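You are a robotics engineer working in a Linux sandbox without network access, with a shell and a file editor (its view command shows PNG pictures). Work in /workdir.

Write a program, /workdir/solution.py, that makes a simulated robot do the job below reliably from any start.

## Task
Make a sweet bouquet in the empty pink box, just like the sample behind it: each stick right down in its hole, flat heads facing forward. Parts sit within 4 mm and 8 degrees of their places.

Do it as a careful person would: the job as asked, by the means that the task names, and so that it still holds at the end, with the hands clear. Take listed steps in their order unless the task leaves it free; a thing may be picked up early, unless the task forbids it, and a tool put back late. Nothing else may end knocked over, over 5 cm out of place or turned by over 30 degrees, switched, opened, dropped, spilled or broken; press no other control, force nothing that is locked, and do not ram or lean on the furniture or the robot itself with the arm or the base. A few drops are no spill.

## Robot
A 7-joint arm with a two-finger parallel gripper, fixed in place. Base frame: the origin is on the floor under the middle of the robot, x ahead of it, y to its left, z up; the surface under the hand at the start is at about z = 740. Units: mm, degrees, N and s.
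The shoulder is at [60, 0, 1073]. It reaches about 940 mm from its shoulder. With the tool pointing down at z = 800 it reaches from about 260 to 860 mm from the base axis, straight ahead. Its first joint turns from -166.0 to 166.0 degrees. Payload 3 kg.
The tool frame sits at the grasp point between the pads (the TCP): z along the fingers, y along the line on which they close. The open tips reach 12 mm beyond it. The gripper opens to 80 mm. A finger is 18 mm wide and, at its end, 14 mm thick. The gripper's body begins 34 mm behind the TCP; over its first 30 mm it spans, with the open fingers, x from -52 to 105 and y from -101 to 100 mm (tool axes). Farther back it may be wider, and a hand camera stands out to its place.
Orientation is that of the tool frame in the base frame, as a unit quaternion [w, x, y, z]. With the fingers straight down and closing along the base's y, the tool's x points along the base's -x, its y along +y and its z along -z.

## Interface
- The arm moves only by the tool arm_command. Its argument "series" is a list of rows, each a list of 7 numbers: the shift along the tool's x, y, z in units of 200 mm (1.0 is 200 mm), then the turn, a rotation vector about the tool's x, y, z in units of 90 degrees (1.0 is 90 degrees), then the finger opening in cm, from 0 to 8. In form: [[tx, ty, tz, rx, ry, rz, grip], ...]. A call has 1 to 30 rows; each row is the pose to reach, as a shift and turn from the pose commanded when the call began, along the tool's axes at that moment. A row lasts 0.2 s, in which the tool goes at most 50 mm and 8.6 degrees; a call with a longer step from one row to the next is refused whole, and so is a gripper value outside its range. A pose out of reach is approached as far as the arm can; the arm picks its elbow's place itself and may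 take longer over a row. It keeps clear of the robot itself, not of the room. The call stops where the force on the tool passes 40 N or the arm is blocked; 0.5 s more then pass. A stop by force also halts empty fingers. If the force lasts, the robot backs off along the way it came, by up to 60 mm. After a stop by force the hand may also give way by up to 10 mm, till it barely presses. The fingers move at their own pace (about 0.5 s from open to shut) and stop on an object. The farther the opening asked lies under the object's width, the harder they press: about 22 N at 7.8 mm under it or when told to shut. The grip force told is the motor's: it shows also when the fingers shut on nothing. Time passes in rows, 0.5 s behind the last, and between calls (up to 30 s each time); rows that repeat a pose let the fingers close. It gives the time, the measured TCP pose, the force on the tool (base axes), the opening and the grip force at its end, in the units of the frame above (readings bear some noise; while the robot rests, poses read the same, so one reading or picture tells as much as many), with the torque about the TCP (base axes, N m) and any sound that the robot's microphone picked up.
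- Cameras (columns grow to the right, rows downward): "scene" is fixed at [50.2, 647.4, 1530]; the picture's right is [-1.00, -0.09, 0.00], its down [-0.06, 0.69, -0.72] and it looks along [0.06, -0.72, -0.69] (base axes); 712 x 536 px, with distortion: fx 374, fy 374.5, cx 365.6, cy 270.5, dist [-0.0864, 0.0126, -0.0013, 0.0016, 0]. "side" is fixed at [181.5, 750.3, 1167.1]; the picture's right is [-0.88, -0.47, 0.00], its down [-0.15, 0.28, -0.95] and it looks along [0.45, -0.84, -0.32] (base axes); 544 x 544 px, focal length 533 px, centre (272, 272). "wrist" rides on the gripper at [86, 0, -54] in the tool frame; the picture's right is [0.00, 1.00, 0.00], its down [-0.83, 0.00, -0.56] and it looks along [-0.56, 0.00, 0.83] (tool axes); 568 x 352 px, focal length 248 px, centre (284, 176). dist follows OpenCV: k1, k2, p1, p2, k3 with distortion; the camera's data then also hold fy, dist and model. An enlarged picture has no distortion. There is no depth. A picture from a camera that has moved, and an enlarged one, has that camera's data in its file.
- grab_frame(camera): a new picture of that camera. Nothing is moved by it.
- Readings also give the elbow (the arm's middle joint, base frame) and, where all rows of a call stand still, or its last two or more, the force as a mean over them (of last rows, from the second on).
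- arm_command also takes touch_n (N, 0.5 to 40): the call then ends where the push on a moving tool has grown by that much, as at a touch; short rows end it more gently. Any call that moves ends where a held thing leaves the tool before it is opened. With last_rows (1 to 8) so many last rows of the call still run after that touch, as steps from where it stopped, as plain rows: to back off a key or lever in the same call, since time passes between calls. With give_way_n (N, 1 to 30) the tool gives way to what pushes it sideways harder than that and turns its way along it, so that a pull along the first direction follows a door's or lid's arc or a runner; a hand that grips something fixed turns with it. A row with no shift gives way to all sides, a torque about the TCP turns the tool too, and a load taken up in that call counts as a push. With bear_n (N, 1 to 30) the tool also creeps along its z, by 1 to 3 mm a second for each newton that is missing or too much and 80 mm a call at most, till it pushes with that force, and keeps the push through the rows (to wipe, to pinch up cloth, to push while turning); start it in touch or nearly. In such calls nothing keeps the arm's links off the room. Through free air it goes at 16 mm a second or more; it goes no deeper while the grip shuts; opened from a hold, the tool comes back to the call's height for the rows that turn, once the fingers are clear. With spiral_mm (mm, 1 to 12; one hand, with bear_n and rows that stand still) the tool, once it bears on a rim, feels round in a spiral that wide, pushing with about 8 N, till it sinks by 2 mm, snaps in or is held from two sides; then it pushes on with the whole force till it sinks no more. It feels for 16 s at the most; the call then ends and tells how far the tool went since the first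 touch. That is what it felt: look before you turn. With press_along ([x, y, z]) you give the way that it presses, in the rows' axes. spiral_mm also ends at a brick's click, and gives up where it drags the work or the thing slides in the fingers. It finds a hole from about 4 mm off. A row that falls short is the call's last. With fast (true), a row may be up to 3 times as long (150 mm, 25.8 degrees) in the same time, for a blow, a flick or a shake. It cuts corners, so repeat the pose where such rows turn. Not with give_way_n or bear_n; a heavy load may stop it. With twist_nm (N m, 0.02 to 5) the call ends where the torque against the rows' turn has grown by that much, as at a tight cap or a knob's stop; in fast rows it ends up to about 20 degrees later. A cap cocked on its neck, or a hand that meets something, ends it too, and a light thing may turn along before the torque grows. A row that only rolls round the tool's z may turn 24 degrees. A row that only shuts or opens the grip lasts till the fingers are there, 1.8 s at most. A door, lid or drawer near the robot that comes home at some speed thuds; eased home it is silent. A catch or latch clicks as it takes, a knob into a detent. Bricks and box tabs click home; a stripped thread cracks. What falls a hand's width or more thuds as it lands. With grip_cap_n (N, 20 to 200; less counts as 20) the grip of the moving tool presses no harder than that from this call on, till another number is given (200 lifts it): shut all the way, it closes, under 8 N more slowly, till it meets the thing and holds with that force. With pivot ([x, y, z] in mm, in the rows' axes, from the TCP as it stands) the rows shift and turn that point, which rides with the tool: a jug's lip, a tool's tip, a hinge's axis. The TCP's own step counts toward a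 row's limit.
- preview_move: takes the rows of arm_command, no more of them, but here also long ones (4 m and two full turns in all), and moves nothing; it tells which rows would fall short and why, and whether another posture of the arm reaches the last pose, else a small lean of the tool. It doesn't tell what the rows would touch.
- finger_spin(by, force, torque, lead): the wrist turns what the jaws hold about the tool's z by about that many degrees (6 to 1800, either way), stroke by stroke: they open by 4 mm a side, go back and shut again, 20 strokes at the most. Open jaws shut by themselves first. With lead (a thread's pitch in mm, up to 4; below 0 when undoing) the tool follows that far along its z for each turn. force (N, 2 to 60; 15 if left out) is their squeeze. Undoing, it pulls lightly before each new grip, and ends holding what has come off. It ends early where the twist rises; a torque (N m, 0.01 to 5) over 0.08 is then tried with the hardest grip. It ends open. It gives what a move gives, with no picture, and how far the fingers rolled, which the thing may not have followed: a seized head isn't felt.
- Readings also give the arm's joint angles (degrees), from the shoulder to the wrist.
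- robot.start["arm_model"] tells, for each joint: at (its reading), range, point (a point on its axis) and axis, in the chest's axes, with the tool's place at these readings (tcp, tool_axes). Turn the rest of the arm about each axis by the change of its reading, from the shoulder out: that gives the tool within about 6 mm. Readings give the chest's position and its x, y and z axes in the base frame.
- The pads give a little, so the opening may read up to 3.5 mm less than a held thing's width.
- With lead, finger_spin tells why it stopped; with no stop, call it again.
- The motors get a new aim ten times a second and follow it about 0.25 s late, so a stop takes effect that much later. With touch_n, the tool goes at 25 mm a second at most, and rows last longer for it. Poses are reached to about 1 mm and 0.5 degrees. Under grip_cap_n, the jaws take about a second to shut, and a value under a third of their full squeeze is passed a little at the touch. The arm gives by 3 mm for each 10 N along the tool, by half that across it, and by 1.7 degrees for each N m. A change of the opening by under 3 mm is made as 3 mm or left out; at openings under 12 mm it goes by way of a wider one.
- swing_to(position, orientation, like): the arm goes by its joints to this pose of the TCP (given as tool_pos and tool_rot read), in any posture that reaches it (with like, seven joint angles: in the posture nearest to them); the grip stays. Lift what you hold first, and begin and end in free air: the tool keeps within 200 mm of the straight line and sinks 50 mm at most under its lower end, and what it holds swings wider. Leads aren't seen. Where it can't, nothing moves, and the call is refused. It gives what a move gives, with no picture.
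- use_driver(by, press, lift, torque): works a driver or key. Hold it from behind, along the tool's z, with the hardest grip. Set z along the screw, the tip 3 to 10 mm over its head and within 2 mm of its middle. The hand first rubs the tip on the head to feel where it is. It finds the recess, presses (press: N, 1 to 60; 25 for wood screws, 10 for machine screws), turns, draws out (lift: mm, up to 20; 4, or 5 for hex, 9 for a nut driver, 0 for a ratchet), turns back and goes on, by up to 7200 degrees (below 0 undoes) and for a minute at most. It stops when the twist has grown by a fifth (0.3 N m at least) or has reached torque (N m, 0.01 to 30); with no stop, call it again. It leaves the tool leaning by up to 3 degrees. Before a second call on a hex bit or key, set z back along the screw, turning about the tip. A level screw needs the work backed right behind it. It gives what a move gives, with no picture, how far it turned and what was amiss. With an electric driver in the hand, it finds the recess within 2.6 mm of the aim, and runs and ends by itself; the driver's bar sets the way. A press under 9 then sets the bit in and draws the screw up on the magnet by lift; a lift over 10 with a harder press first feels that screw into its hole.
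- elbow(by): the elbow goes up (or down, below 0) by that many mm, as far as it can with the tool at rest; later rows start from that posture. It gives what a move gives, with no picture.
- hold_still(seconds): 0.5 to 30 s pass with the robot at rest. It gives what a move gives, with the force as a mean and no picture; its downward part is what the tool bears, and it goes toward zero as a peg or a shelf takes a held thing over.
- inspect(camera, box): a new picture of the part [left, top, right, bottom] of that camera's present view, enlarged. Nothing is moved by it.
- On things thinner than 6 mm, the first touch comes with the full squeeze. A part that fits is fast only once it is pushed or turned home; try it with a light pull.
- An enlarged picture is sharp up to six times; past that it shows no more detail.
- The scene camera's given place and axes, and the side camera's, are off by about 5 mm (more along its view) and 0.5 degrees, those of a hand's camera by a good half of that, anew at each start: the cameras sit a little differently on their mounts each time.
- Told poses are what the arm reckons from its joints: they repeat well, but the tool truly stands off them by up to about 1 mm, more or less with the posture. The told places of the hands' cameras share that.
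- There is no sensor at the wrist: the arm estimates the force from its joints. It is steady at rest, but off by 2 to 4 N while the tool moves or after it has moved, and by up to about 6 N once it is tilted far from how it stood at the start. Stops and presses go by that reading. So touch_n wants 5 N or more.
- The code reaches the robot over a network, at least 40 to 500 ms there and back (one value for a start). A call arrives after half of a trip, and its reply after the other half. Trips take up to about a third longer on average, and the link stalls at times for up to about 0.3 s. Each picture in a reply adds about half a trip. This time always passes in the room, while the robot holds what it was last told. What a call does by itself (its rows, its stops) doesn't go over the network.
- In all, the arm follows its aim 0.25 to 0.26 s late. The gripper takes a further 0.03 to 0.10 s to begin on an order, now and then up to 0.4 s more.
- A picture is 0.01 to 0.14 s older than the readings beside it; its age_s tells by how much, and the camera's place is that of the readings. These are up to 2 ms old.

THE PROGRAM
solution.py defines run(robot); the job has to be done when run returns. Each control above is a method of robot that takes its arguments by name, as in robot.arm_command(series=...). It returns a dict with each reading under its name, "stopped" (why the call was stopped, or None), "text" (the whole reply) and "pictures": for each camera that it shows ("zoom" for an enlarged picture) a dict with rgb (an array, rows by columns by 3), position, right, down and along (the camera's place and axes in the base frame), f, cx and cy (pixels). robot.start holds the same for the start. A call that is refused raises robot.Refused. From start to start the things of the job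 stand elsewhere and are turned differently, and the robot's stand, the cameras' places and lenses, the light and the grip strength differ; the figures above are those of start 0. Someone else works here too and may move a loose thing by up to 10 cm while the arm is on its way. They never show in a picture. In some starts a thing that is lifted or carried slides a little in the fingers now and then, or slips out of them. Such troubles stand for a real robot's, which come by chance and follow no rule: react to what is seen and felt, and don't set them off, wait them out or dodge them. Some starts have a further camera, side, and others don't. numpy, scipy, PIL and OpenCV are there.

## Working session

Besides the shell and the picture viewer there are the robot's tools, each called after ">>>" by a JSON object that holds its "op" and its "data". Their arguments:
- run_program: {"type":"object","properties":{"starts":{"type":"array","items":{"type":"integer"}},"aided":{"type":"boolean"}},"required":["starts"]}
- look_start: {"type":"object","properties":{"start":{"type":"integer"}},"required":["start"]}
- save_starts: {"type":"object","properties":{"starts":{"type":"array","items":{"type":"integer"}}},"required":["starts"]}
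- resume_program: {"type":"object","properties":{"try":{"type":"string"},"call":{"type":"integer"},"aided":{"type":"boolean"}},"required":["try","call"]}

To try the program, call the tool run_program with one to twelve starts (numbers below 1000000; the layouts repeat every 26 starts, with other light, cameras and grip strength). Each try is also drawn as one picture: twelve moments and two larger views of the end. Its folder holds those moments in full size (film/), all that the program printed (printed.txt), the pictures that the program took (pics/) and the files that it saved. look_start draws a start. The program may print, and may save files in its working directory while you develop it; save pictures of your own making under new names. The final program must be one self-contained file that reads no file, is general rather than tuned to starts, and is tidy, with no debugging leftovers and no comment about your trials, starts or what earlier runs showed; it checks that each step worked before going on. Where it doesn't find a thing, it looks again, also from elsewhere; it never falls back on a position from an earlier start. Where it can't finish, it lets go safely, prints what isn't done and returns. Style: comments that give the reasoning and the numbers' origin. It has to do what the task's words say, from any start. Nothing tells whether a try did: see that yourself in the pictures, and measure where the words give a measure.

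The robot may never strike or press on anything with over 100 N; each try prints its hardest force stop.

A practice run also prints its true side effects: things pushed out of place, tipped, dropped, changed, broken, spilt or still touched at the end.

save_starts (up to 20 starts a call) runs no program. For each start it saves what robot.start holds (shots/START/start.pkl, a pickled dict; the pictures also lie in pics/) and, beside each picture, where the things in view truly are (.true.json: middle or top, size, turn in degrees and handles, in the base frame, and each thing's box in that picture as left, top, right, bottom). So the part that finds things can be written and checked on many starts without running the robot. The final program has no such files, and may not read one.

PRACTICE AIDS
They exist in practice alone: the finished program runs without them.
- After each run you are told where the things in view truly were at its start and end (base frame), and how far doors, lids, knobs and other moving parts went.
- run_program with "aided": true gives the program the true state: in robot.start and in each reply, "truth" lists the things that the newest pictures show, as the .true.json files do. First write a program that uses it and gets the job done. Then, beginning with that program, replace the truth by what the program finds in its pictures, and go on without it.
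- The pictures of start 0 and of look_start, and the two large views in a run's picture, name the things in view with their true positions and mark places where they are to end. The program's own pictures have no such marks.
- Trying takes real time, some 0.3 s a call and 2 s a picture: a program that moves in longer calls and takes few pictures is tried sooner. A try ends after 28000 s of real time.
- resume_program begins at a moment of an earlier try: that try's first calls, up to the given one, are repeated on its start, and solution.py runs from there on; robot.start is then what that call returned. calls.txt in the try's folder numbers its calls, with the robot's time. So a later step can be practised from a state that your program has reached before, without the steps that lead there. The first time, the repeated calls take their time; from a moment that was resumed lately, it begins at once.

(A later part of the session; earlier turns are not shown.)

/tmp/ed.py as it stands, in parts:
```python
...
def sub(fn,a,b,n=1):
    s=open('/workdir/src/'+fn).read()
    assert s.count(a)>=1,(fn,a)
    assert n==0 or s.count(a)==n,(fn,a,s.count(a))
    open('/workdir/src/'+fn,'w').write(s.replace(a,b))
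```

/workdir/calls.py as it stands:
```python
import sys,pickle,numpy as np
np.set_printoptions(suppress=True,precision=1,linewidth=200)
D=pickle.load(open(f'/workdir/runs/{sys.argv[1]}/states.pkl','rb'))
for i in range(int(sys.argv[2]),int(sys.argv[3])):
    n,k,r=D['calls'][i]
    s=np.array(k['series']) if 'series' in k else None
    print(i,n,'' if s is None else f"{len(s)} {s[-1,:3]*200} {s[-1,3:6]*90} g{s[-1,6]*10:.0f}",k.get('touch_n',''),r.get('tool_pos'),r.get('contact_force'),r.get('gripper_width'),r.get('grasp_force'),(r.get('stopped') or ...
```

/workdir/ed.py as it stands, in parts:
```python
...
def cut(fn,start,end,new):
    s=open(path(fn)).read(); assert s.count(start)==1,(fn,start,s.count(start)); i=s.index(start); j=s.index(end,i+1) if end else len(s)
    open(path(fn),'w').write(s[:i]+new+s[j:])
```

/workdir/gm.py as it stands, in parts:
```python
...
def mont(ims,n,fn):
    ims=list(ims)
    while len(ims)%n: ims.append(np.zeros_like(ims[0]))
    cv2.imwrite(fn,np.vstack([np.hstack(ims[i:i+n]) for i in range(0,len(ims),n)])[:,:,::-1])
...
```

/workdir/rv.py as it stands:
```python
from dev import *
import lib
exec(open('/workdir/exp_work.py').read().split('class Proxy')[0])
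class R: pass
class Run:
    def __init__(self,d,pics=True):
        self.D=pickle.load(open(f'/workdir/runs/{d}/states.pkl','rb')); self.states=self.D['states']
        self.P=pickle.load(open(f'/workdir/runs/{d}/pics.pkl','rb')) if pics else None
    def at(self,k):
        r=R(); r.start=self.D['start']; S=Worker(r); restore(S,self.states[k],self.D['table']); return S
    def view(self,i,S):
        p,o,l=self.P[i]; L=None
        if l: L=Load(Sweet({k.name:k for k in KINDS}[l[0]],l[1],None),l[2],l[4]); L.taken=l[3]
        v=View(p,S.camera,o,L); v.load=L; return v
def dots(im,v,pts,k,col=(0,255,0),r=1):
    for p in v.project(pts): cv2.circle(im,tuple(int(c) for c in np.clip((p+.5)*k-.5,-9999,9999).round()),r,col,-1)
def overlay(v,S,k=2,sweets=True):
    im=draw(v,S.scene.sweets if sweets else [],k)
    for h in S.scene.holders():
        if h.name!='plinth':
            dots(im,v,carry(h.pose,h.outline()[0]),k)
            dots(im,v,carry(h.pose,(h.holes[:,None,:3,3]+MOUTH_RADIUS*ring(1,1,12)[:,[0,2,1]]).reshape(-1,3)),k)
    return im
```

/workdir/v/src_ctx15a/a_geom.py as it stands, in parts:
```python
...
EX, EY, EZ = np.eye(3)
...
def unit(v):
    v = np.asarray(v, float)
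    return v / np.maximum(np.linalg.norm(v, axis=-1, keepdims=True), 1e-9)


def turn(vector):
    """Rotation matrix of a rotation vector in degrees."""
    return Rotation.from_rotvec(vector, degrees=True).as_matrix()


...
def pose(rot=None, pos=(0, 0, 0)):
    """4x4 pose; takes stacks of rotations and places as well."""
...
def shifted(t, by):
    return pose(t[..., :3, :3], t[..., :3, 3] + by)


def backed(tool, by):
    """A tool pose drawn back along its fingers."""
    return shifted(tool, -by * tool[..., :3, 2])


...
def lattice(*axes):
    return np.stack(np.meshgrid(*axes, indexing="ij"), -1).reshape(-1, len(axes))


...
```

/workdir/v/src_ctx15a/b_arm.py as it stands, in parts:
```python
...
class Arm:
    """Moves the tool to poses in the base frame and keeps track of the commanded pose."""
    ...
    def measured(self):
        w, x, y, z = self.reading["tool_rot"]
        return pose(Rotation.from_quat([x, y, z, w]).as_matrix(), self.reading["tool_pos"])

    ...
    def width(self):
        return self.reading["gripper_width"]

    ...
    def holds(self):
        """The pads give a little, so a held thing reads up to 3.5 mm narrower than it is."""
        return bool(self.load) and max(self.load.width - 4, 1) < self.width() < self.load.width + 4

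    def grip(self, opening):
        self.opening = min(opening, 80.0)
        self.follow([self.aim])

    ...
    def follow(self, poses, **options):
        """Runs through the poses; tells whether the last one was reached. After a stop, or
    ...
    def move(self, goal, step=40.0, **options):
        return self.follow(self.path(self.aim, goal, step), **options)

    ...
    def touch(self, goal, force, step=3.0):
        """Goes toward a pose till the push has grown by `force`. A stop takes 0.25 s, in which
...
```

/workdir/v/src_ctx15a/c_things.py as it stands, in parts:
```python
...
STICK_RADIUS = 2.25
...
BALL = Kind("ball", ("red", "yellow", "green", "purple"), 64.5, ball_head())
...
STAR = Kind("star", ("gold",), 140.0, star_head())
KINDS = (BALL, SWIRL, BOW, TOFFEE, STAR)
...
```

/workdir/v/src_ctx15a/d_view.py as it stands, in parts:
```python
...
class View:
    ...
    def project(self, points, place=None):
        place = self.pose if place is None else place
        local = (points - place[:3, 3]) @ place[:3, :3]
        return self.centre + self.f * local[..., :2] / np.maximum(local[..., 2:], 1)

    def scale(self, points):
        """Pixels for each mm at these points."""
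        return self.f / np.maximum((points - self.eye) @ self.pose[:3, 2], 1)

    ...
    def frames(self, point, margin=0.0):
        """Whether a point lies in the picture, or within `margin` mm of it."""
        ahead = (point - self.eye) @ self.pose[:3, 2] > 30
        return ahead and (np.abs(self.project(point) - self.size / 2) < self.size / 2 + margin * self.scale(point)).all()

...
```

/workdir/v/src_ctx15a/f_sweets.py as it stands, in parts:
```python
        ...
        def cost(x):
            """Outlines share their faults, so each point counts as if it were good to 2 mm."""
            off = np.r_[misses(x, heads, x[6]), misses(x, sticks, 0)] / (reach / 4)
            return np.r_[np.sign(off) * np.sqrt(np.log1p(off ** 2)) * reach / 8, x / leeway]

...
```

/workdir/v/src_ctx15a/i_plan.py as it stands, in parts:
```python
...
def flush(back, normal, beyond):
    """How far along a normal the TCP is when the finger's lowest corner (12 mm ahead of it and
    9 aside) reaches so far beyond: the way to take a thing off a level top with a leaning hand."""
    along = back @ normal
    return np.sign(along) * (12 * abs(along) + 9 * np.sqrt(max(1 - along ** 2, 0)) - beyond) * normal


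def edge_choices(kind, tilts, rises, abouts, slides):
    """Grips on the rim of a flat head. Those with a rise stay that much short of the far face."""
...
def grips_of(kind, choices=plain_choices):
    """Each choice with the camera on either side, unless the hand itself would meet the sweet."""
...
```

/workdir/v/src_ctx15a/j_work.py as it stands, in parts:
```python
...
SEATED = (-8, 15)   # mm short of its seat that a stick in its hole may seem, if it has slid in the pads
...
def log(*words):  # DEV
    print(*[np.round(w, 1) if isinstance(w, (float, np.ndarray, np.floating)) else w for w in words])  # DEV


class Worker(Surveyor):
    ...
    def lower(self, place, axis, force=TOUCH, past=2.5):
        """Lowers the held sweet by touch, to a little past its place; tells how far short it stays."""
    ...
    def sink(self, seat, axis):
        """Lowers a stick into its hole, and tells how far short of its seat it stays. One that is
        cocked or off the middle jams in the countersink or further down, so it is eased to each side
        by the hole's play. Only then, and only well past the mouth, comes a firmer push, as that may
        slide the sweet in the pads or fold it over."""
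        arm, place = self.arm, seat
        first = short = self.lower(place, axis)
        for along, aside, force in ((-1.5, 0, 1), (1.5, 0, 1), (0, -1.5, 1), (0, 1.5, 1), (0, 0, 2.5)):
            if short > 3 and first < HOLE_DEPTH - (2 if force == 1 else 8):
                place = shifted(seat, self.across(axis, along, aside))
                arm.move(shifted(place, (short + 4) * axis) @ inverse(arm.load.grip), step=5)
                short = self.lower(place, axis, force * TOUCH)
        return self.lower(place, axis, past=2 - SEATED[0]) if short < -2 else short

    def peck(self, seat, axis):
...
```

View /workdir/runs/061_start302/film.png

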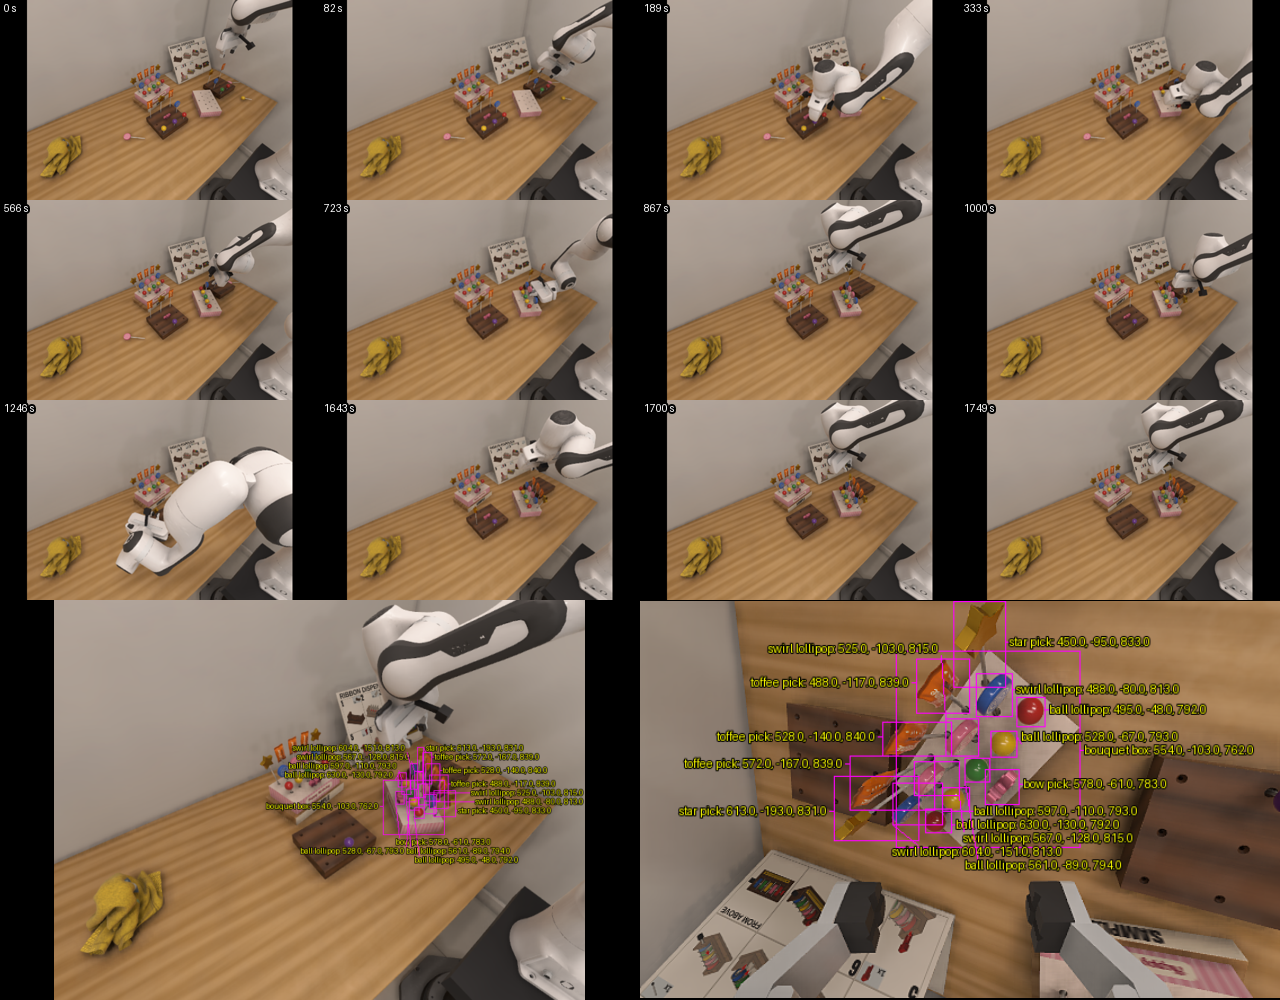

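```bash
cd /workdir && python3 - <<'P'
from rv import *
r=Run('061_start302'); S=r.at(21); s=[s for s in S.scene.sweets if not s.holder][0]
ims=[]
for i in (106,107,127,128,131,132,136):
    v=r.view(i,S)
    if v.frames(s.pose[:3,3]):
        p=v.project(s.pose[:3,3]).astype(int); h=int(45*v.scale(s.pose[:3,3])); im=np.pad(v.rgb,((h,h),(h,h),(0,0)))[p[1]:p[1]+2*h,p[0]:p[0]+2*h]
        im=cv2.resize(im,(240,240),interpolation=cv2.INTER_CUBIC); cv2.putText(im,str(i),(4,18),0,.6,(255,255,255),2); ims.append(im)
mont(ims,4)
P
python3 calls.py 061_start302 515 526 | cut -c1-190
python3 - <<'P'
import glob,re,collections,pickle,os
n=collections.Counter()
for f in sorted(glob.glob('/workdir/runs/0[1-6]*/log.txt')):
    steps=[]
    for l in open(f):
        if l.startswith('#') or not steps: steps.append([])
        steps[-1].append(l)
    for s in steps:
        m=re.search(r'(ball|swirl|bow|star|toffee) \S+->\S+ \S+ (\w+) tilt (\d+)',s[0]); d=[l.split()[1:4] for l in s if l.startswith('   shut')]
        if m and d:
            n[m[1],m[2]]+=1
            try:
                if m[1]=='star' and m[2]!='face' or (d[0][0]=='True' and 1<float(d[0][1])<float(d[0][2])-4): print(f[14:-8],s[0][:4],m[1],m[2],m[3],d)
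            except ValueError: pass
print(sorted(n.items()))
P
```

```text
515 arm_command 30 [167.7  16.1 -13.6] [  17.7   -0.3 -177.7] g22  [606.6, -208.3, 999.5] [-1.0, 1.2, 0.4] 22.0 0.1  []
516 arm_command 9 [-184.2   42.9  173.6] [0.1 7.  0. ] g22  [775.9, -266.8, 816.1] [-2.0, 0.3, 1.3] 22.0 0.1  []
517 arm_command 1 [0. 0. 0.] [0. 0. 0.] g54  [775.6, -266.6, 816.4] [-1.4, 1.6, 0.9] 54.0 0.2  []
518 grab_frame   None None None None  []
519 arm_command 3 [-1.4 -0.5  0.2] [-0.1 -0.1  0.2] g54  [777.2, -267.6, 815.4] [1.6, 1.6, 1.9] 54.0 0.1  []
520 arm_command 22 [-0.   0.  59.8] [-0. -0.  0.] g54 8.0 [768.9, -261.8, 756.8] [0.5, 2.5, 2.2] 54.0 0.1  []
521 arm_command 1 [0. 0. 0.] [0. 0. 0.] g0  [768.9, -261.9, 757.2] [0.8, 2.2, 1.5] 17.7 34.8  []
522 arm_command 1 [0. 0. 0.] [0. 0. 0.] g54  [768.9, -261.9, 757.2] [0.9, 2.1, 1.5] 53.6 0.0  []
523 arm_command 6 [  0.   0. -60.] [ 0. -0.  0.] g54  [777.1, -267.8, 815.7] [2.1, -0.1, -2.6] 53.6 0.0  []
524 arm_command 7 [  99.1  -17.1 -169.3] [-0. -3.  0.] g54  [710.9, -245.1, 999.8] [-0.8, -0.1, 0.9] 53.6 0.0  []
525 arm_command 30 [-23.9 127.4 -67.9] [  45.1   25.6 -155.6] g54  [807.3, -155.7, 1064.7] [-0.3, -1.7, 1.3] 53.6 0.1  []
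028_start110 #70  star stick 90 [['True', '2.7', '4.5']]
061_start302 #21  star edge 80 [['True', '17.7', '46.0']]
[(('ball', 'ball'), 576), (('ball', 'stick'), 10), (('bow', 'edge'), 99), (('bow', 'long'), 2), (('bow', 'stick'), 1), (('star', 'edge'), 1), (('star', 'face'), 304), (('star', 'stick'), 1), (('swirl', 'edge'), 262), (('swirl', 'face'), 373), (('swirl', 'stick'), 19), (('toffee', 'edge'), 65), (('toffee', 'face'), 297), (('toffee', 'long'), 43), (('toffee', 'stick'), 16)]
```

View /workdir/v/a.png

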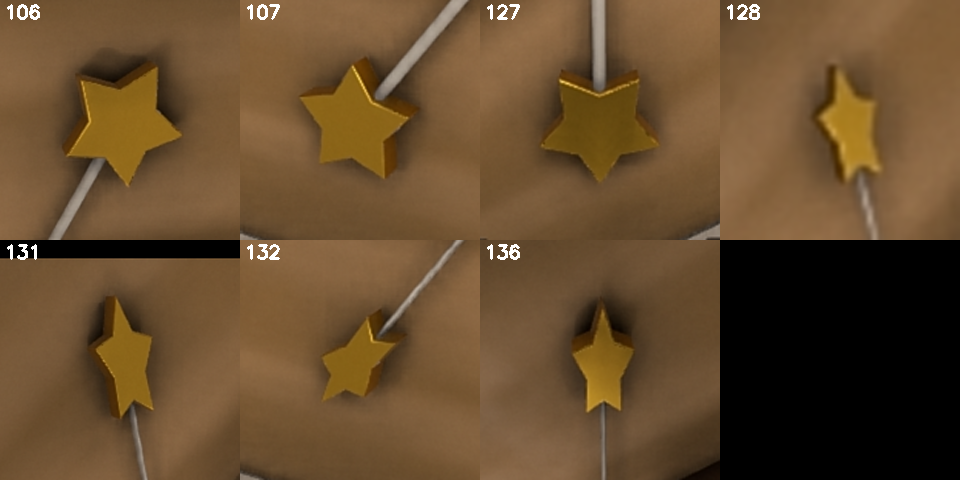

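```bash
cd /workdir; sed -n 1,154p src/i_plan.py; grep -n "class Kind" -A48 src/c_things.py; python3 - <<'P'
import glob,pickle,numpy as np
F=[]
for f in sorted(glob.glob('/workdir/runs/0[3-6]*/states.pkl')):
    try: D=pickle.load(open(f,'rb'))
    except Exception as e: continue
    g=[r['grasp_force'] for n,k,r in D.get('calls',[]) if r.get('grasp_force',0)>15]
    if g: F.append(round(float(np.median(g))))
print(sorted(F))
P
```

```text
# ---------------------------------------------------------------- planning the moves

GAP = 4.0           # between each pad and the head while the open hand comes or goes
HOVER = 60.0        # the hand stops and looks this far back from a sweet
DRAW = HOLE_DEPTH + 22      # out of a hole, to where the tip is seen clear of the hole
DETOUR = 6.0        # what a second pick costs, against 9 for the least room allowed


class Grips:
    """Ways to hold a sweet: tool poses in its frame, the widths held and what each costs."""

    def __init__(self, holds, widths, costs):
        self.holds, self.widths, self.costs = np.array(holds), np.array(widths), np.array(costs)

    def __len__(self):
        return len(self.costs)

    def __getitem__(self, index):
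        return Grips(self.holds[index], self.widths[index], self.costs[index])

    def __add__(self, other):
        return Grips(*(np.concatenate([getattr(self, name), getattr(other, name)]) for name in ("holds", "widths", "costs")))

    def best(self, extra, count=None):
        """Those that stay possible with extra costs, the cheapest first."""
        costs = self.costs + extra
        return Grips(self.holds, self.widths, costs)[np.argsort(costs)[:np.isfinite(costs).sum()][:count]]


def flush(back, normal, beyond):
    """How far along a normal the TCP is when the finger's lowest corner (12 mm ahead of it and
    9 aside) reaches so far beyond: the way to take a thing off a level top with a leaning hand."""
    along = back @ normal
    return np.sign(along) * (12 * abs(along) + 9 * np.sqrt(max(1 - along ** 2, 0)) - beyond) * normal


def edge_choices(kind, tilts, rises, abouts, slides):
    """Grips on the rim of a flat head. Those with a rise stay that much short of the far face."""
    x, y, z = 2 * kind.half
    for tilt, rise in itertools.product(tilts, rises):
        back = turn(tilt * EX) @ EZ
        if rise is None or abs(tilt) >= 30:
            place = 3 * back if rise is None else flush(back, EY, y / 2 - rise)
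            cost = (1.5 if rise is None else 2 + rise / 3) + abs(tilt) / 30
            for about, slide in itertools.product(abouts if kind is SWIRL else (0,), slides):
                rot = turn(about * EY)          # a disc has many diameters
                slide *= 16 if kind is TOFFEE else 4
                yield (rot @ back, rot @ EX, rot @ (place + (slide + 7 * (kind is STAR)) * EZ), x,
                       cost + abs(about) / 25 + 2 * bool(slide))
            for side in (-1, 1) * (kind in (TOFFEE, BOW) and 45 <= abs(tilt)):  # lengthwise, beside the stick
                rot = turn(90 * EY)
                yield rot @ back, EZ, rot @ place + 14.5 * side * EX, z, cost + 6


def plain_choices(kind):
    """Yields the way back from the head, the line of closing, the TCP, the width and the cost.
    A grip on the flat faces from above is best, as it squares the head in the pads."""
    if kind is BALL:
        for about, tilt, roll in itertools.product(range(0, 360, 30), range(0, 121, 15), range(0, 180, 30)):
            rot = turn(about * EZ) @ turn(tilt * EY) @ turn(roll * EZ)
            if tilt or not about:
                yield rot[:, 2], rot[:, 1], 5 * rot[:, 2], 2 * kind.half[0], tilt / 30
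        return
    for tilt, depth in itertools.product(range(-90, 91, 15), (3, 9)):
        back = turn(tilt * EY) @ EZ
        if depth < kind.half[2] / 2:
            yield back, EY, depth * back, 2 * kind.half[1], abs(tilt) / 30
    yield from edge_choices(kind, range(-135, 136, 15), (None, 1.5), (0, -25, 25, -50, 50), (0,))


def tight_choices(kind):
    """More grips for a sweet that lies in a tight place, with its y upright: in finer steps,
    off the middle of the pads, and on the stick."""
    if kind is BALL:
        for about, tilt, slant in lattice(np.arange(0, 180, 7.5), range(-60, 61, 15), (-20, -10, 0, 10, 20)):
            rot = turn(-90 * EX) @ turn(about * EZ) @ turn(slant * EX) @ turn(tilt * EY)
            for aside, depth in itertools.product((0, -4.5, 4.5), (6, 9)):
                yield (rot[:, 2], rot[:, 1], rot @ (aside, 0, depth), 2 * kind.half[0],
                       depth - 5 + abs(aside) / 2 + angle_between(rot[:, 2], EZ) / 30)
    else:
        tilts = [side * tilt for side in (-1, 1) for tilt in range(40, 141, 10)]
        yield from edge_choices(kind, tilts, (1.5, 3.5), range(-50, 51, 10), (-1, 0, 1))
        for tilt, depth, slide, slant in lattice(tilts, (0.1, 0.4, 0.7), (-0.8, -0.55, -0.3, 0.3), (0, -10, 10)):
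            rot = turn(tilt * EY) @ turn(slant * EX)        # for one that stands on its rim
            yield (rot[:, 2], rot[:, 1], kind.half * (depth * turn(tilt * EY) @ EZ + slide * EZ), 2 * kind.half[1],
                   abs(tilt) / 30 + 3 * abs(slide) + 8 * depth ** 2 + abs(slant) / 2)
    for below, about, tilt in lattice(np.arange(14, kind.reach - kind.neck - 5, 12), range(0, 360, 15), range(45, 181, 15)):
        rot, back = turn(about * EZ), turn(tilt * EX) @ EZ
        if kind is BALL or about % 45 == 0:
            yield (rot @ back, rot @ EX, rot @ flush(back, EY, 4.3) - (kind.neck + below) * EZ, 2 * STICK_RADIUS,
                   5 + below / 30 + tilt / 60 + abs(tilt - 90) / 20)


@functools.cache
def grips_of(kind, choices=plain_choices):
    """Each choice with the camera on either side, unless the hand itself would meet the sweet."""
    backs, closings, places, widths, costs = (np.array(column * 2) for column in zip(*choices(kind)))
    closings[len(closings) // 2:] *= -1
    grips = Grips(frame_of(-backs, closings, places), widths, costs)
    room = np.min([hand_to_balls(backed(grips.holds, by), grips.widths + 2 * GAP, kind.body) for by in (0, 15, 30)], 0)
    return grips[room > 1]


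def usual_grips(kind, count):
    """The cheapest plain grips; of a ball's all that come from one side, as its seats turn every way."""
    grips = grips_of(kind)
    return grips[(np.abs(grips.holds[:, 1, 2]) < 0.01) & (grips.holds[:, 0, 2] < 0.01)] if kind is BALL else grips.best(0, count)


def on_faces(kind, holds):
    """Whether grips close on the two flat faces of a head."""
    return (np.abs(holds[..., 1, 1]) > 0.9) & (holds[..., 2, 3] > -kind.neck)


def squared(kind, holds):
    """Grips as they are once the pads have shut, which square a head that they take by its faces."""
    grips = inverse(holds)
    grips = pose(swing(grips[..., :3, 1], grips[..., 1:2, 1] * EY)) @ grips
    return np.where((on_faces(kind, holds) & (kind is not BALL))[..., None, None], inverse(grips), holds)


def on_end(sweet):
    """Whether a loose sweet's stick slopes by over 20 degrees."""
    return abs(sweet.pose[2, 2]) > 0.35


def unseen(kind, holds):
    """Whether grips put the stick out of the camera's view (47 and 34 degrees to each side)."""
    seen = carry(inverse(holds @ MOUNT), [0.6 * kind.tip])[:, 0]
    return (np.abs(seen[:, :2]) > seen[:, 2:] * (1.07, 0.67)).any(1)


def tightness(room):
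    """The cost of little room: none from 8 mm on. Under what is needed it is a last resort,
    since a finger may then land on something and has to try again."""
    return np.where(room < 0, np.inf, np.maximum(8 - room, 0) ** 2 / 4 + 12 * np.maximum(NEED - room, 0))


def leaning(tools):
    """The cost of a tool far from upright; level is the most that the table allows."""
    lean = angle_between(tools[:, :3, 2], -EZ)
    return np.where(lean > 92, np.inf, np.maximum(lean - 45, 0) / 15)


def strain(obstacles, tools):
    """What the arm's postures for these poses cost, and the postures. Corrections by eye take
    a few degrees, and a wrist that is bent backward is hard to get to."""
    room, q = obstacles.arm_room(tools)
    room = np.minimum(room, 2 * obstacles.model.slack(q) - 6)
    return tightness(room - 2) / 3 + np.maximum(np.abs(q[:, 4]) - 115, 0) / 20, q


55:class Kind:
56-    """A sort of sweet. Its frame is in the middle of the head: z up the stick, y out of the
57-    flat face. `reach` is the way from there to the stick's tip; the head is given as convex
58-    parts."""
59-
60-    def __init__(self, name, colours, reach, parts):
61-        self.name, self.colours, self.reach, self.parts = name, colours, reach, parts
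62-        head = np.vstack(parts)
63-        self.head = head[np.unique(np.round(head / 4), axis=0, return_index=True)[1]]
64-        self.half = np.abs(head).max(0)
65-        self.tip = -reach * EZ
66-        self.neck = -head[:, 2].min()
67-        stick = span(-reach + STICK_RADIUS, -self.neck, 4)[:, None] * EZ
68-        # the whole sweet as small balls (x, y, z, radius), for clearances
69-        self.body = np.r_[np.c_[self.head, np.full(len(self.head), 0.3)],
70-                          np.c_[stick, np.full(len(stick), STICK_RADIUS)]]
71-
72-
73-BALL = Kind("ball", ("red", "yellow", "green", "purple"), 64.5, ball_head())
74-SWIRL = Kind("swirl", ("blue", "pink"), 100.0, swirl_head())
75-BOW = Kind("bow", ("pink",), 46.0, bow_head())
76-TOFFEE = Kind("toffee", ("orange",), 141.5, toffee_head())
77-STAR = Kind("star", ("gold",), 140.0, star_head())
78-KINDS = (BALL, SWIRL, BOW, TOFFEE, STAR)
79-SORTS = [(kind, colour) for kind in KINDS for colour in kind.colours]
80-
81-
82-class Holder:
83-    """A block with holes. Its frame is in the middle of its top, with -y to the front. A
84-    hole's frame is in its mouth, with z out of it and y as the holder's."""
85-
86-    def __init__(self, name, size, holes, shade):
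87-        self.name, self.size, self.shade = name, np.array(size, float), shade
88-        self.holes = np.array([pose(turn(fan * EY), (x, y, 0)) for x, y, fan in holes])
89-        self.pose = None
90-
91-    def seat(self, hole, kind):
92-        """The pose of a sweet that stands right down in a hole and faces forward."""
93-        return self.pose @ self.holes[hole] @ pose(pos=(kind.reach - HOLE_DEPTH) * EZ)
94-
95-    def rows(self):
96-        """The holes row by row, from the front."""
97-        return [list(row) for _, row in itertools.groupby(range(len(self.holes)), lambda hole: self.holes[hole, 1, 3])]
98-
99-    def distance(self, points):
100-        """Signed distance from the block."""
101-        local = (points - self.pose[:3, 3]) @ self.pose[:3, :3] + self.size[2] / 2 * EZ
102-        return box_distance(np.abs(local) - self.size / 2)
103-
[20, 20, 20, 21, 21, 22, 22, 23, 23, 25, 25, 25, 26, 26, 26, 26, 26, 26, 27, 27, 27, 27, 27, 28, 28, 29, 29, 29, 30, 32, 32, 32, 33, 34, 35, 36, 36, 36, 36, 37, 37, 37, 37, 38, 38, 38, 38, 39, 39, 39, 40, 40, 41, 41, 41, 41, 41, 41, 41, 41, 41, 42, 42, 43, 43, 44, 45, 45]
```

```bash
cd /workdir && python3 - <<'P'
import glob,pickle,re,numpy as np,collections
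M=collections.defaultdict(list)
for f in sorted(glob.glob('/workdir/runs/0[2-6]*/states.pkl')):
    try: D=pickle.load(open(f,'rb'))
    except Exception as e: continue
    g=[r['grasp_force'] for n,k,r in D.get('calls',[]) if r.get('grasp_force',0)>15]
    if not g: continue
    for l in open(f.replace('states.pkl','log.txt')):
        m=re.search(r'(ball|swirl|bow|star|toffee) \S+->\S+ \S+ (\w+) tilt',l)
        if m: M[m[1],m[2]].append(round(float(np.median(g))))
for k,v in sorted(M.items()): print(k,len(v),max(v))
P
cat src/a_geom.py src/b_arm.py > solution.py; cat >> solution.py <<'P'
def run(robot):
    np.set_printoptions(precision=1, suppress=True)
    arm = Arm(robot); arm.opening = 54
    base = arm.aim.copy(); along = unit(np.array([717-766, -228+259, 0.]))
    def tell(n): print(n, arm.width(), arm.reading["grasp_force"], arm.measured()[:3,3])
    arm.move(backed(base, 40), step=15); arm.grip(14)
    at = shifted(base, 50 * along)
    arm.move(backed(at, 40), step=15); arm.touch(shifted(at, -5*EZ), 6); arm.grip(0); tell("stick")
    arm.follow([arm.aim]*10); tell("stick later"); arm.grip(14); arm.move(backed(at, 40), step=15); arm.grip(54)
    arm.move(backed(base, 40), step=15); robot.grab_frame(camera="wrist"); arm.touch(base, 8)
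    arm.opening = 0; arm.follow([arm.aim]*10, grip_cap_n=20); tell("edge 20 N")
    arm.follow([arm.aim]*10); tell("edge later")
    arm.grip(54); arm.move(backed(base, 40), step=15); robot.grab_frame(camera="wrist")
P
```

```text
('ball', 'ball') 578 45
('ball', 'stick') 9 43
('bow', 'edge') 100 45
('bow', 'long') 2 41
('bow', 'stick') 1 39
('star', 'edge') 1 36
('star', 'face') 300 45
('star', 'stick') 1 41
('swirl', 'edge') 260 45
('swirl', 'face') 368 45
('swirl', 'stick') 19 43
('toffee', 'edge') 69 43
('toffee', 'face') 289 45
('toffee', 'long') 45 45
('toffee', 'stick') 17 42
```

>>> {"op": "resume_program", "data": {"try": "061_start302", "call": 521, "aided": true}}

```text
start 302: the program crashed; ended at 1131 s after 4 calls; force stops 0; side effects: none; picture: runs/062_start302/film.png
truly, at the start (base frame, mm): bouquet box middle [554.0, -103.0, 762.0], turned 149.0 degrees; ball lollipop middle [531.0, 266.0, 785.0], turned -88.0 degrees; ball lollipop middle [535.0, 118.0, 785.0], turned -88.0 degrees; swirl lollipop middle [613.0, 405.0, 746.0], turned 138.0 degrees; bow pick middle [594.0, 194.0, 774.0], turned -88.0 degrees; swirl lollipop middle [597.0, 120.0, 806.0], turned -88.0 degrees; toffee pick middle [652.0, 269.0, 831.0], turned -88.0 degrees; star pick middle [655.0, 195.0, 828.0], turned -88.0 degrees; toffee pick middle [656.0, 122.0, 831.0], turned -88.0 degrees; ball lollipop middle [543.0, -253.0, 785.0], turned -91.0 degrees; ball lollipop middle [542.0, -327.0, 785.0], turned -91.0 degrees; ball lollipop middle [403.0, -387.0, 753.0], turned 128.0 degrees; swirl lollipop middle [606.0, -254.0, 806.0], turned -91.0 degrees; swirl lollipop middle [576.0, -503.0, 746.0], turned 150.0 degrees; star pick middle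 [666.0, -256.0, 828.0], turned -91.0 degrees; toffee pick middle [664.0, -403.0, 831.0], turned -91.0 degrees
truly, at the end (base frame, mm): bouquet box middle [554.0, -103.0, 762.0], turned 149.0 degrees; ball lollipop middle [596.0, -110.0, 793.0], turned 52.0 degrees; ball lollipop middle [630.0, -130.0, 792.0], turned -33.0 degrees; swirl lollipop middle [567.0, -128.0, 815.0], turned 149.0 degrees; bow pick middle [594.0, 194.0, 774.0], turned -88.0 degrees; swirl lollipop middle [604.0, -151.0, 813.0], turned -32.0 degrees; toffee pick middle [528.0, -140.0, 840.0], turned -31.0 degrees; star pick middle [717.0, -228.0, 746.0], turned -123.0 degrees; toffee pick middle [572.0, -167.0, 839.0], turned -32.0 degrees; ball lollipop middle [561.0, -89.0, 794.0], turned 58.0 degrees; ball lollipop middle [495.0, -48.0, 792.0], turned -23.0 degrees; ball lollipop middle [528.0, -67.0, 793.0], turned 14.0 degrees; swirl lollipop middle [488.0, -80.0, 813.0], turned -31.0 degrees; swirl lollipop middle [525.0, -103.0, 815.0], turned 149.0 degrees; star pick middle [450.0, -95.0, 833.0], turned -31.0 degrees; toffee pick middle [488.0, -117.0, 839.0], turned -31.0 degrees
Traceback (most recent call last):
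  File "solution.py", line 316, in run
    arm.move(backed(at, 40), step=15); arm.touch(shifted(at, -5*EZ), 6); arm.grip(0); tell("stick")
                                       ~~~~~~~~~^^^^^^^^^^^^^^^^^^^^^^^
  File "solution.py", line 307, in touch
    log("      stop", difference(goal, self.measured())[0], np.array(self.reading["contact_force"]))  # DEV
    ^^^
NameError: name 'log' is not defined
```

```bash
cd /workdir && sed -i '/# DEV/d' solution.py && python3 -m py_compile solution.py
```

```text
(no output)
```

>>> {"op": "resume_program", "data": {"try": "061_start302", "call": 521, "aided": true}}

```text
start 302: the program ran to its end; ended at 1158 s after 19 calls; force stops 0; side effects: sb star7 broken; picture: runs/063_start302/film.png
truly, at the start (base frame, mm): bouquet box middle [554.0, -103.0, 762.0], turned 149.0 degrees; ball lollipop middle [531.0, 266.0, 785.0], turned -88.0 degrees; ball lollipop middle [535.0, 118.0, 785.0], turned -88.0 degrees; swirl lollipop middle [613.0, 405.0, 746.0], turned 138.0 degrees; bow pick middle [594.0, 194.0, 774.0], turned -88.0 degrees; swirl lollipop middle [597.0, 120.0, 806.0], turned -88.0 degrees; toffee pick middle [652.0, 269.0, 831.0], turned -88.0 degrees; star pick middle [655.0, 195.0, 828.0], turned -88.0 degrees; toffee pick middle [656.0, 122.0, 831.0], turned -88.0 degrees; ball lollipop middle [543.0, -253.0, 785.0], turned -91.0 degrees; ball lollipop middle [542.0, -327.0, 785.0], turned -91.0 degrees; ball lollipop middle [403.0, -387.0, 753.0], turned 128.0 degrees; swirl lollipop middle [606.0, -254.0, 806.0], turned -91.0 degrees; swirl lollipop middle [576.0, -503.0, 746.0], turned 150.0 degrees; star pick middle [666.0, -256.0, 828.0], turned -91.0 degrees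; toffee pick middle [664.0, -403.0, 831.0], turned -91.0 degrees
truly, at the end (base frame, mm): bouquet box middle [554.0, -103.0, 762.0], turned 149.0 degrees; ball lollipop middle [596.0, -110.0, 793.0], turned 52.0 degrees; ball lollipop middle [630.0, -130.0, 792.0], turned -33.0 degrees; swirl lollipop middle [567.0, -128.0, 815.0], turned 149.0 degrees; bow pick middle [594.0, 194.0, 774.0], turned -88.0 degrees; swirl lollipop middle [604.0, -151.0, 813.0], turned -32.0 degrees; toffee pick middle [528.0, -140.0, 840.0], turned -31.0 degrees; star pick middle [716.0, -227.0, 746.0], turned -123.0 degrees; toffee pick middle [572.0, -167.0, 839.0], turned -32.0 degrees; ball lollipop middle [561.0, -89.0, 794.0], turned 58.0 degrees; ball lollipop middle [495.0, -48.0, 792.0], turned -23.0 degrees; ball lollipop middle [528.0, -67.0, 793.0], turned 14.0 degrees; swirl lollipop middle [488.0, -80.0, 813.0], turned -31.0 degrees; swirl lollipop middle [525.0, -103.0, 815.0], turned 149.0 degrees; star pick middle [450.0, -95.0, 833.0], turned -31.0 degrees; toffee pick middle [488.0, -117.0, 839.0], turned -31.0 degrees
stick 3.0 36.0 [ 726.9 -235.   755.6]
stick later 3.0 36.3 [ 726.9 -235.   755.6]
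edge 20 N 21.1 15.1 [ 769.1 -261.5  756.3]
edge later 18.2 19.4 [ 769.1 -261.5  756.3]
```

```bash
cd /workdir && python3 - <<'P'
s=open('solution.py').read()
i=s.index('; arm.touch(base, 8)')
open('solution.py','w').write(s[:i]+'\n')
P
sed -n 156,192p src/i_plan.py; sed -n 222,256p src/i_plan.py
```

```text
    """A place for a sweet, with the way out of it."""

    def __init__(self, place, holder=None, hole=None, cost=0.0, out=None):
        self.pose, self.holder, self.hole, self.cost = place, holder, hole, cost
        self.out = DRAW * (place[:3, 2] if holder else EZ) if out is None else out


class Move:
    """One sweet's trip: how it is held and lifted, and where it goes."""

    def __init__(self, sweet, hold, width, out, spot, cost):
        self.sweet, self.hold, self.width, self.out, self.spot, self.cost = sweet, hold, width, out, spot, cost


def rate_grips(obstacles, grips, places, outs):
    """What it costs to use grips at places: the open hand comes in along its fingers, and
    the shut hand goes the way out (or the same in reverse). Infinite where it cannot."""
    tools = places @ grips.holds
    costs, tight = leaning(tools), np.zeros(len(grips))
    stages = [(backed(tools, by), 2 * GAP) for by in (0, HOVER / 3, HOVER * 2 / 3, HOVER)]
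    stages += [(shifted(tools, share * outs), 0) for share in (0.5, 1)]
    for poses, gap in stages:
        alive = np.isfinite(costs + tight)
        if alive.any():
            room = obstacles.hand_room(poses[alive], grips.widths[alive] + gap)
            tight[alive] = np.maximum(tight[alive], tightness(room)) + 0.1 * tightness(room)
    first = np.zeros((len(grips), 7))
    for stage in (0, 3, 5):
        alive = np.isfinite(costs + tight)
        if alive.any():
            cost, q = strain(obstacles, stages[stage][0][alive])
            first[alive] = q if stage == 0 else first[alive]
            swing = np.abs(q - first[alive]).max(1)     # large near a singular posture
            costs[alive] += cost + np.where(swing < 40, np.maximum(swing - 20, 0) / 4, np.inf)
    return costs + tight



def cheapest_moves(sweet, picks, out, spots, obstacles):
    """Pairs of grip and spot are tried in the order of the least that they could cost, till
    no cheaper one is to be had. Several grips are kept, as the arm may have no way to the best."""
    if not spots or not len(picks):
        return []
    grip, spot = lattice(range(len(picks)), range(len(spots))).T
    places, outs, extras = (np.array([getattr(one, name) for one in spots])[spot] for name in ("pose", "out", "cost"))
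    blind = unseen(sweet.kind, picks.holds) * np.where(on_faces(sweet.kind, picks.holds), DETOUR, 2 * DETOUR)
    # a long stick that is not held squarely may miss its hole, which does less harm in a stand
    shaky = 2 * DETOUR * (sweet.kind.reach > SWIRL.reach) * ~on_faces(sweet.kind, picks.holds)
    names = np.array([one.holder.name if one.holder else "table" for one in spots])[spot]
    known = picks.costs[grip] + extras + blind[grip] * (names != "table") + shaky[grip] * (names == "box")
    held = Grips(squared(sweet.kind, picks.holds), picks.widths, picks.costs)
    least = known + leaning(places @ held.holds[grip])
    least, costs = least.reshape(len(picks), -1), np.full((len(picks), len(spots)), np.inf)
    each = max(3, 12 // len(picks))
    for count in range(80):
        kept = np.sort(costs, 1)[:, :each]
        least[least + 1.5 > kept[:, -1:]] = np.inf
        batch, found = np.argsort(least, None)[:min(np.isfinite(least).sum(), 150)], np.isfinite(kept[:, 0]).sum()
        if not len(batch) or found and count >= 20 or found > 3 and kept.min() < least.min() + 1.5:
            break
        costs.flat[batch] = known[batch] + rate_grips(obstacles, held[grip[batch]], places[batch], outs[batch])
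        least.flat[batch] = np.inf
    moves = [Move(sweet, picks.holds[i], picks.widths[i], out, spots[j], costs[i, j])
             for i in range(len(picks)) for j in np.argsort(costs[i])[:each] if np.isfinite(costs[i, j])]
    return sorted(moves, key=lambda move: move.cost)[:12]


class Lane:
    """The room that the arm and a sweet need: the hand's poses, and the sweet's shifts."""

    def __init__(self, model, sweet, tools, opening, shifts):
        self.tools, self.openings = np.array(tools), np.full(len(tools), opening)
```

>>> {"op": "resume_program", "data": {"try": "061_start302", "call": 521, "aided": true}}

```text
start 302: the program ran to its end; ended at 1144 s after 12 calls; force stops 0; side effects: none; picture: runs/064_start302/film.png
truly, at the start (base frame, mm): bouquet box middle [554.0, -103.0, 762.0], turned 149.0 degrees; ball lollipop middle [531.0, 266.0, 785.0], turned -88.0 degrees; ball lollipop middle [535.0, 118.0, 785.0], turned -88.0 degrees; swirl lollipop middle [613.0, 405.0, 746.0], turned 138.0 degrees; bow pick middle [594.0, 194.0, 774.0], turned -88.0 degrees; swirl lollipop middle [597.0, 120.0, 806.0], turned -88.0 degrees; toffee pick middle [652.0, 269.0, 831.0], turned -88.0 degrees; star pick middle [655.0, 195.0, 828.0], turned -88.0 degrees; toffee pick middle [656.0, 122.0, 831.0], turned -88.0 degrees; ball lollipop middle [543.0, -253.0, 785.0], turned -91.0 degrees; ball lollipop middle [542.0, -327.0, 785.0], turned -91.0 degrees; ball lollipop middle [403.0, -387.0, 753.0], turned 128.0 degrees; swirl lollipop middle [606.0, -254.0, 806.0], turned -91.0 degrees; swirl lollipop middle [576.0, -503.0, 746.0], turned 150.0 degrees; star pick middle [666.0, -256.0, 828.0], turned -91.0 degrees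; toffee pick middle [664.0, -403.0, 831.0], turned -91.0 degrees
truly, at the end (base frame, mm): bouquet box middle [554.0, -103.0, 762.0], turned 149.0 degrees; ball lollipop middle [596.0, -110.0, 793.0], turned 52.0 degrees; ball lollipop middle [630.0, -130.0, 792.0], turned -33.0 degrees; swirl lollipop middle [567.0, -128.0, 815.0], turned 149.0 degrees; bow pick middle [594.0, 194.0, 774.0], turned -88.0 degrees; swirl lollipop middle [604.0, -151.0, 813.0], turned -32.0 degrees; toffee pick middle [528.0, -140.0, 840.0], turned -31.0 degrees; star pick middle [717.0, -228.0, 746.0], turned -123.0 degrees; toffee pick middle [572.0, -167.0, 839.0], turned -32.0 degrees; ball lollipop middle [561.0, -89.0, 794.0], turned 58.0 degrees; ball lollipop middle [495.0, -48.0, 792.0], turned -23.0 degrees; ball lollipop middle [528.0, -67.0, 793.0], turned 14.0 degrees; swirl lollipop middle [488.0, -80.0, 813.0], turned -31.0 degrees; swirl lollipop middle [525.0, -103.0, 815.0], turned 149.0 degrees; star pick middle [450.0, -95.0, 833.0], turned -31.0 degrees; toffee pick middle [488.0, -117.0, 839.0], turned -31.0 degrees
stick 3.0 35.9 [ 727.  -235.   755.5]
stick later 3.0 35.8 [ 727.  -235.   755.5]
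```

```bash
cd /workdir && python3 - <<'P'
from ed import *
sub('i_plan.py','''                yield (rot @ back, rot @ EX, rot @ (place + (slide + 7 * (kind is STAR)) * EZ), x,
                       cost + abs(about) / 25 + 2 * bool(slide))
''','''                yield rot @ back, rot @ EX, rot @ (place + slide * EZ), x, cost + abs(about) / 25 + 2 * bool(slide)
''')
sub('i_plan.py','''def plain_choices(kind):
    """Yields the way back from the head, the line of closing, the TCP, the width and the cost.
    A grip on the flat faces from above is best, as it squares the head in the pads."""
''','''def stick_choices(kind, belows, abouts):
    """Grips on the stick, that far below the head. The fingers reach 2 mm past it."""
    for below, about, tilt in lattice(belows, abouts, range(45, 181, 15)):
        rot, back = turn(about * EZ), turn(tilt * EX) @ EZ
        yield (rot @ back, rot @ EX, rot @ flush(back, EY, STICK_RADIUS + 2) - (kind.neck + below) * EZ, 2 * STICK_RADIUS,
               5 + below / 30 + tilt / 60 + abs(tilt - 90) / 20)


def plain_choices(kind):
    """Yields the way back from the head, the line of closing, the TCP, the width and the cost.
    A grip on the flat faces from above is best, as it squares the head in the pads. A star
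    buckles if it is squeezed edge to edge, so its stick has to stand in for its rim."""
''')
sub('i_plan.py','''    yield from edge_choices(kind, range(-135, 136, 15), (None, 1.5), (0, -25, 25, -50, 50), (0,))
''','''    if kind is STAR:
        yield from stick_choices(kind, (14, 26), (0, 180))
    else:
        yield from edge_choices(kind, range(-135, 136, 15), (None, 1.5), (0, -25, 25, -50, 50), (0,))
''')
sub('i_plan.py','''        yield from edge_choices(kind, tilts, (1.5, 3.5), range(-50, 51, 10), (-1, 0, 1))
''','''        if kind is not STAR:
            yield from edge_choices(kind, tilts, (1.5, 3.5), range(-50, 51, 10), (-1, 0, 1))
''')
cut('i_plan.py','    for below, about, tilt in lattice(np.arange(14, kind.reach','\n\n@functools.cache','''    yield from stick_choices(kind, np.arange(14, kind.reach - kind.neck - 5, 12), range(0, 360, 15 if kind is BALL else 45))
''')
sub('j_work.py','''        return self.lower(place, axis, past=2 - SEATED[0]) if short < -2 else short
''','''        if short < -2 or short < 3 and not arm.reading["stopped"]:      # the bottom has not been felt yet
            short = self.lower(place, axis, past=2 - SEATED[0])
        return short
''')
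P
grep -n "^STICK_RADIUS" src/*.py; python3 - <<'P'
from rv import *
G=grips_of(STAR); print(len(G),np.unique(G.widths),np.unique(grips_of(STAR,tight_choices).widths))
g=G[(np.abs(G.holds[:, 0, 1]) > 0.99) & (np.abs(np.abs(G.holds[:, 1, 2]) - 0.707) < 0.01)& (G.holds[:, 2, 2] < 0)]; print(len(g),g.costs,g.holds[:,:3,3])
print([len(grips_of(k,tight_choices)) for k in KINDS])
P
timeout 500 ./pa.sh 061_start302:21 061_start302:17; cat v/ps/061_start302:21.txt v/ps/061_start302:17.txt | cut -c1-130;  ./mk.sh "('061_start302',515)"
```

```text
src/c_things.py:7:STICK_RADIUS = 2.25
90 [ 4.5 12. ] [ 4.5 12. ]
4 [8.5 8.5 8.9 8.9] [[  0.  -10.6 -33.6]
 [  0.   10.6 -33.6]
 [  0.  -10.6 -45.6]
 [  0.   10.6 -45.6]]
[8725, 4514, 2216, 2142, 1790]
== 061_start302:21 3 moves 6 s drags 0 table 0 emptied 0 unsquared [0] 
== 061_start302:17 9 moves 24 s drags 2 table 0 emptied 0 unsquared [0] 
== 061_start302:21 3 moves 6 s drags 0 table 0 emptied 0 unsquared [0] 
    0 gold star loose->stand 7 stick tilt 75 lean 15,75 cost 20.4 3s
    1 gold star stand7->box 10 face tilt 0 lean 0,17 cost 0.0 1s
    2 pink bow stand4->box 0 edge tilt 45 lean 45,45 cost 9.1 2s
== 061_start302:17 9 moves 24 s drags 2 table 0 emptied 0 unsquared [0] 
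    0 gold star DRAG [ -5. -30.] lean 30 cost 59.7 3s
    1 gold star DRAG [ 10. -17.] lean 10 cost 34.6 5s
    2 gold star loose->stand 8 stick tilt 75 lean 15,75 cost 27.8 7s
    3 orange toffee stand0->box 11 face tilt 0 lean 1,9 cost 0.0 2s
    4 orange toffee stand2->box 12 face tilt 0 lean 2,2 cost 0.0 2s
    5 orange toffee stand0->box 13 face tilt 0 lean 2,9 cost 0.0 1s
    6 gold star stand2->box 10 face tilt 0 lean 2,17 cost 0.0 1s
    7 gold star stand8->box 14 face tilt 15 lean 15,2 cost 0.5 1s
    8 pink bow stand4->box 0 edge tilt 45 lean 45,45 cost 9.1 2s
2978 solution.py
```

>>> {"op": "resume_program", "data": {"try": "061_start302", "call": 515, "aided": true}}

```text
start 302: the program ran to its end; ended at 1262 s after 80 calls; force stops 0; side effects: none; picture: runs/065_start302/film.png
truly, at the start (base frame, mm): bouquet box middle [554.0, -103.0, 762.0], turned 149.0 degrees; ball lollipop middle [531.0, 266.0, 785.0], turned -88.0 degrees; ball lollipop middle [535.0, 118.0, 785.0], turned -88.0 degrees; swirl lollipop middle [613.0, 405.0, 746.0], turned 138.0 degrees; bow pick middle [594.0, 194.0, 774.0], turned -88.0 degrees; swirl lollipop middle [597.0, 120.0, 806.0], turned -88.0 degrees; toffee pick middle [652.0, 269.0, 831.0], turned -88.0 degrees; star pick middle [655.0, 195.0, 828.0], turned -88.0 degrees; toffee pick middle [656.0, 122.0, 831.0], turned -88.0 degrees; ball lollipop middle [543.0, -253.0, 785.0], turned -91.0 degrees; ball lollipop middle [542.0, -327.0, 785.0], turned -91.0 degrees; ball lollipop middle [403.0, -387.0, 753.0], turned 128.0 degrees; swirl lollipop middle [606.0, -254.0, 806.0], turned -91.0 degrees; swirl lollipop middle [576.0, -503.0, 746.0], turned 150.0 degrees; star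 pick middle [666.0, -256.0, 828.0], turned -91.0 degrees; toffee pick middle [664.0, -403.0, 831.0], turned -91.0 degrees
truly, at the end (base frame, mm): bouquet box middle [554.0, -103.0, 762.0], turned 149.0 degrees; ball lollipop middle [597.0, -110.0, 793.0], turned 52.0 degrees; ball lollipop middle [630.0, -130.0, 792.0], turned -33.0 degrees; swirl lollipop middle [567.0, -128.0, 815.0], turned 149.0 degrees; bow pick middle [579.0, -61.0, 783.0], turned -31.0 degrees; swirl lollipop middle [604.0, -151.0, 813.0], turned -32.0 degrees; toffee pick middle [528.0, -140.0, 840.0], turned -31.0 degrees; star pick middle [609.0, -191.0, 833.0], turned -32.0 degrees; toffee pick middle [572.0, -167.0, 839.0], turned -32.0 degrees; ball lollipop middle [561.0, -89.0, 794.0], turned 58.0 degrees; ball lollipop middle [495.0, -48.0, 792.0], turned -23.0 degrees; ball lollipop middle [529.0, -67.0, 793.0], turned 14.0 degrees; swirl lollipop middle [488.0, -80.0, 813.0], turned -31.0 degrees; swirl lollipop middle [526.0, -103.0, 815.0], turned 149.0 degrees; star pick middle [450.0, -95.0, 833.0], turned -31.0 degrees; toffee pick middle [488.0, -117.0, 839.0], turned -31.0 degrees
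t 181 MB 246 pics 20 steps 5 surprises 0 unfilled [] TRUE worst [3.5 4.  1. ] [] The bouquet is made: 15 sweets stand as in the sample.
```

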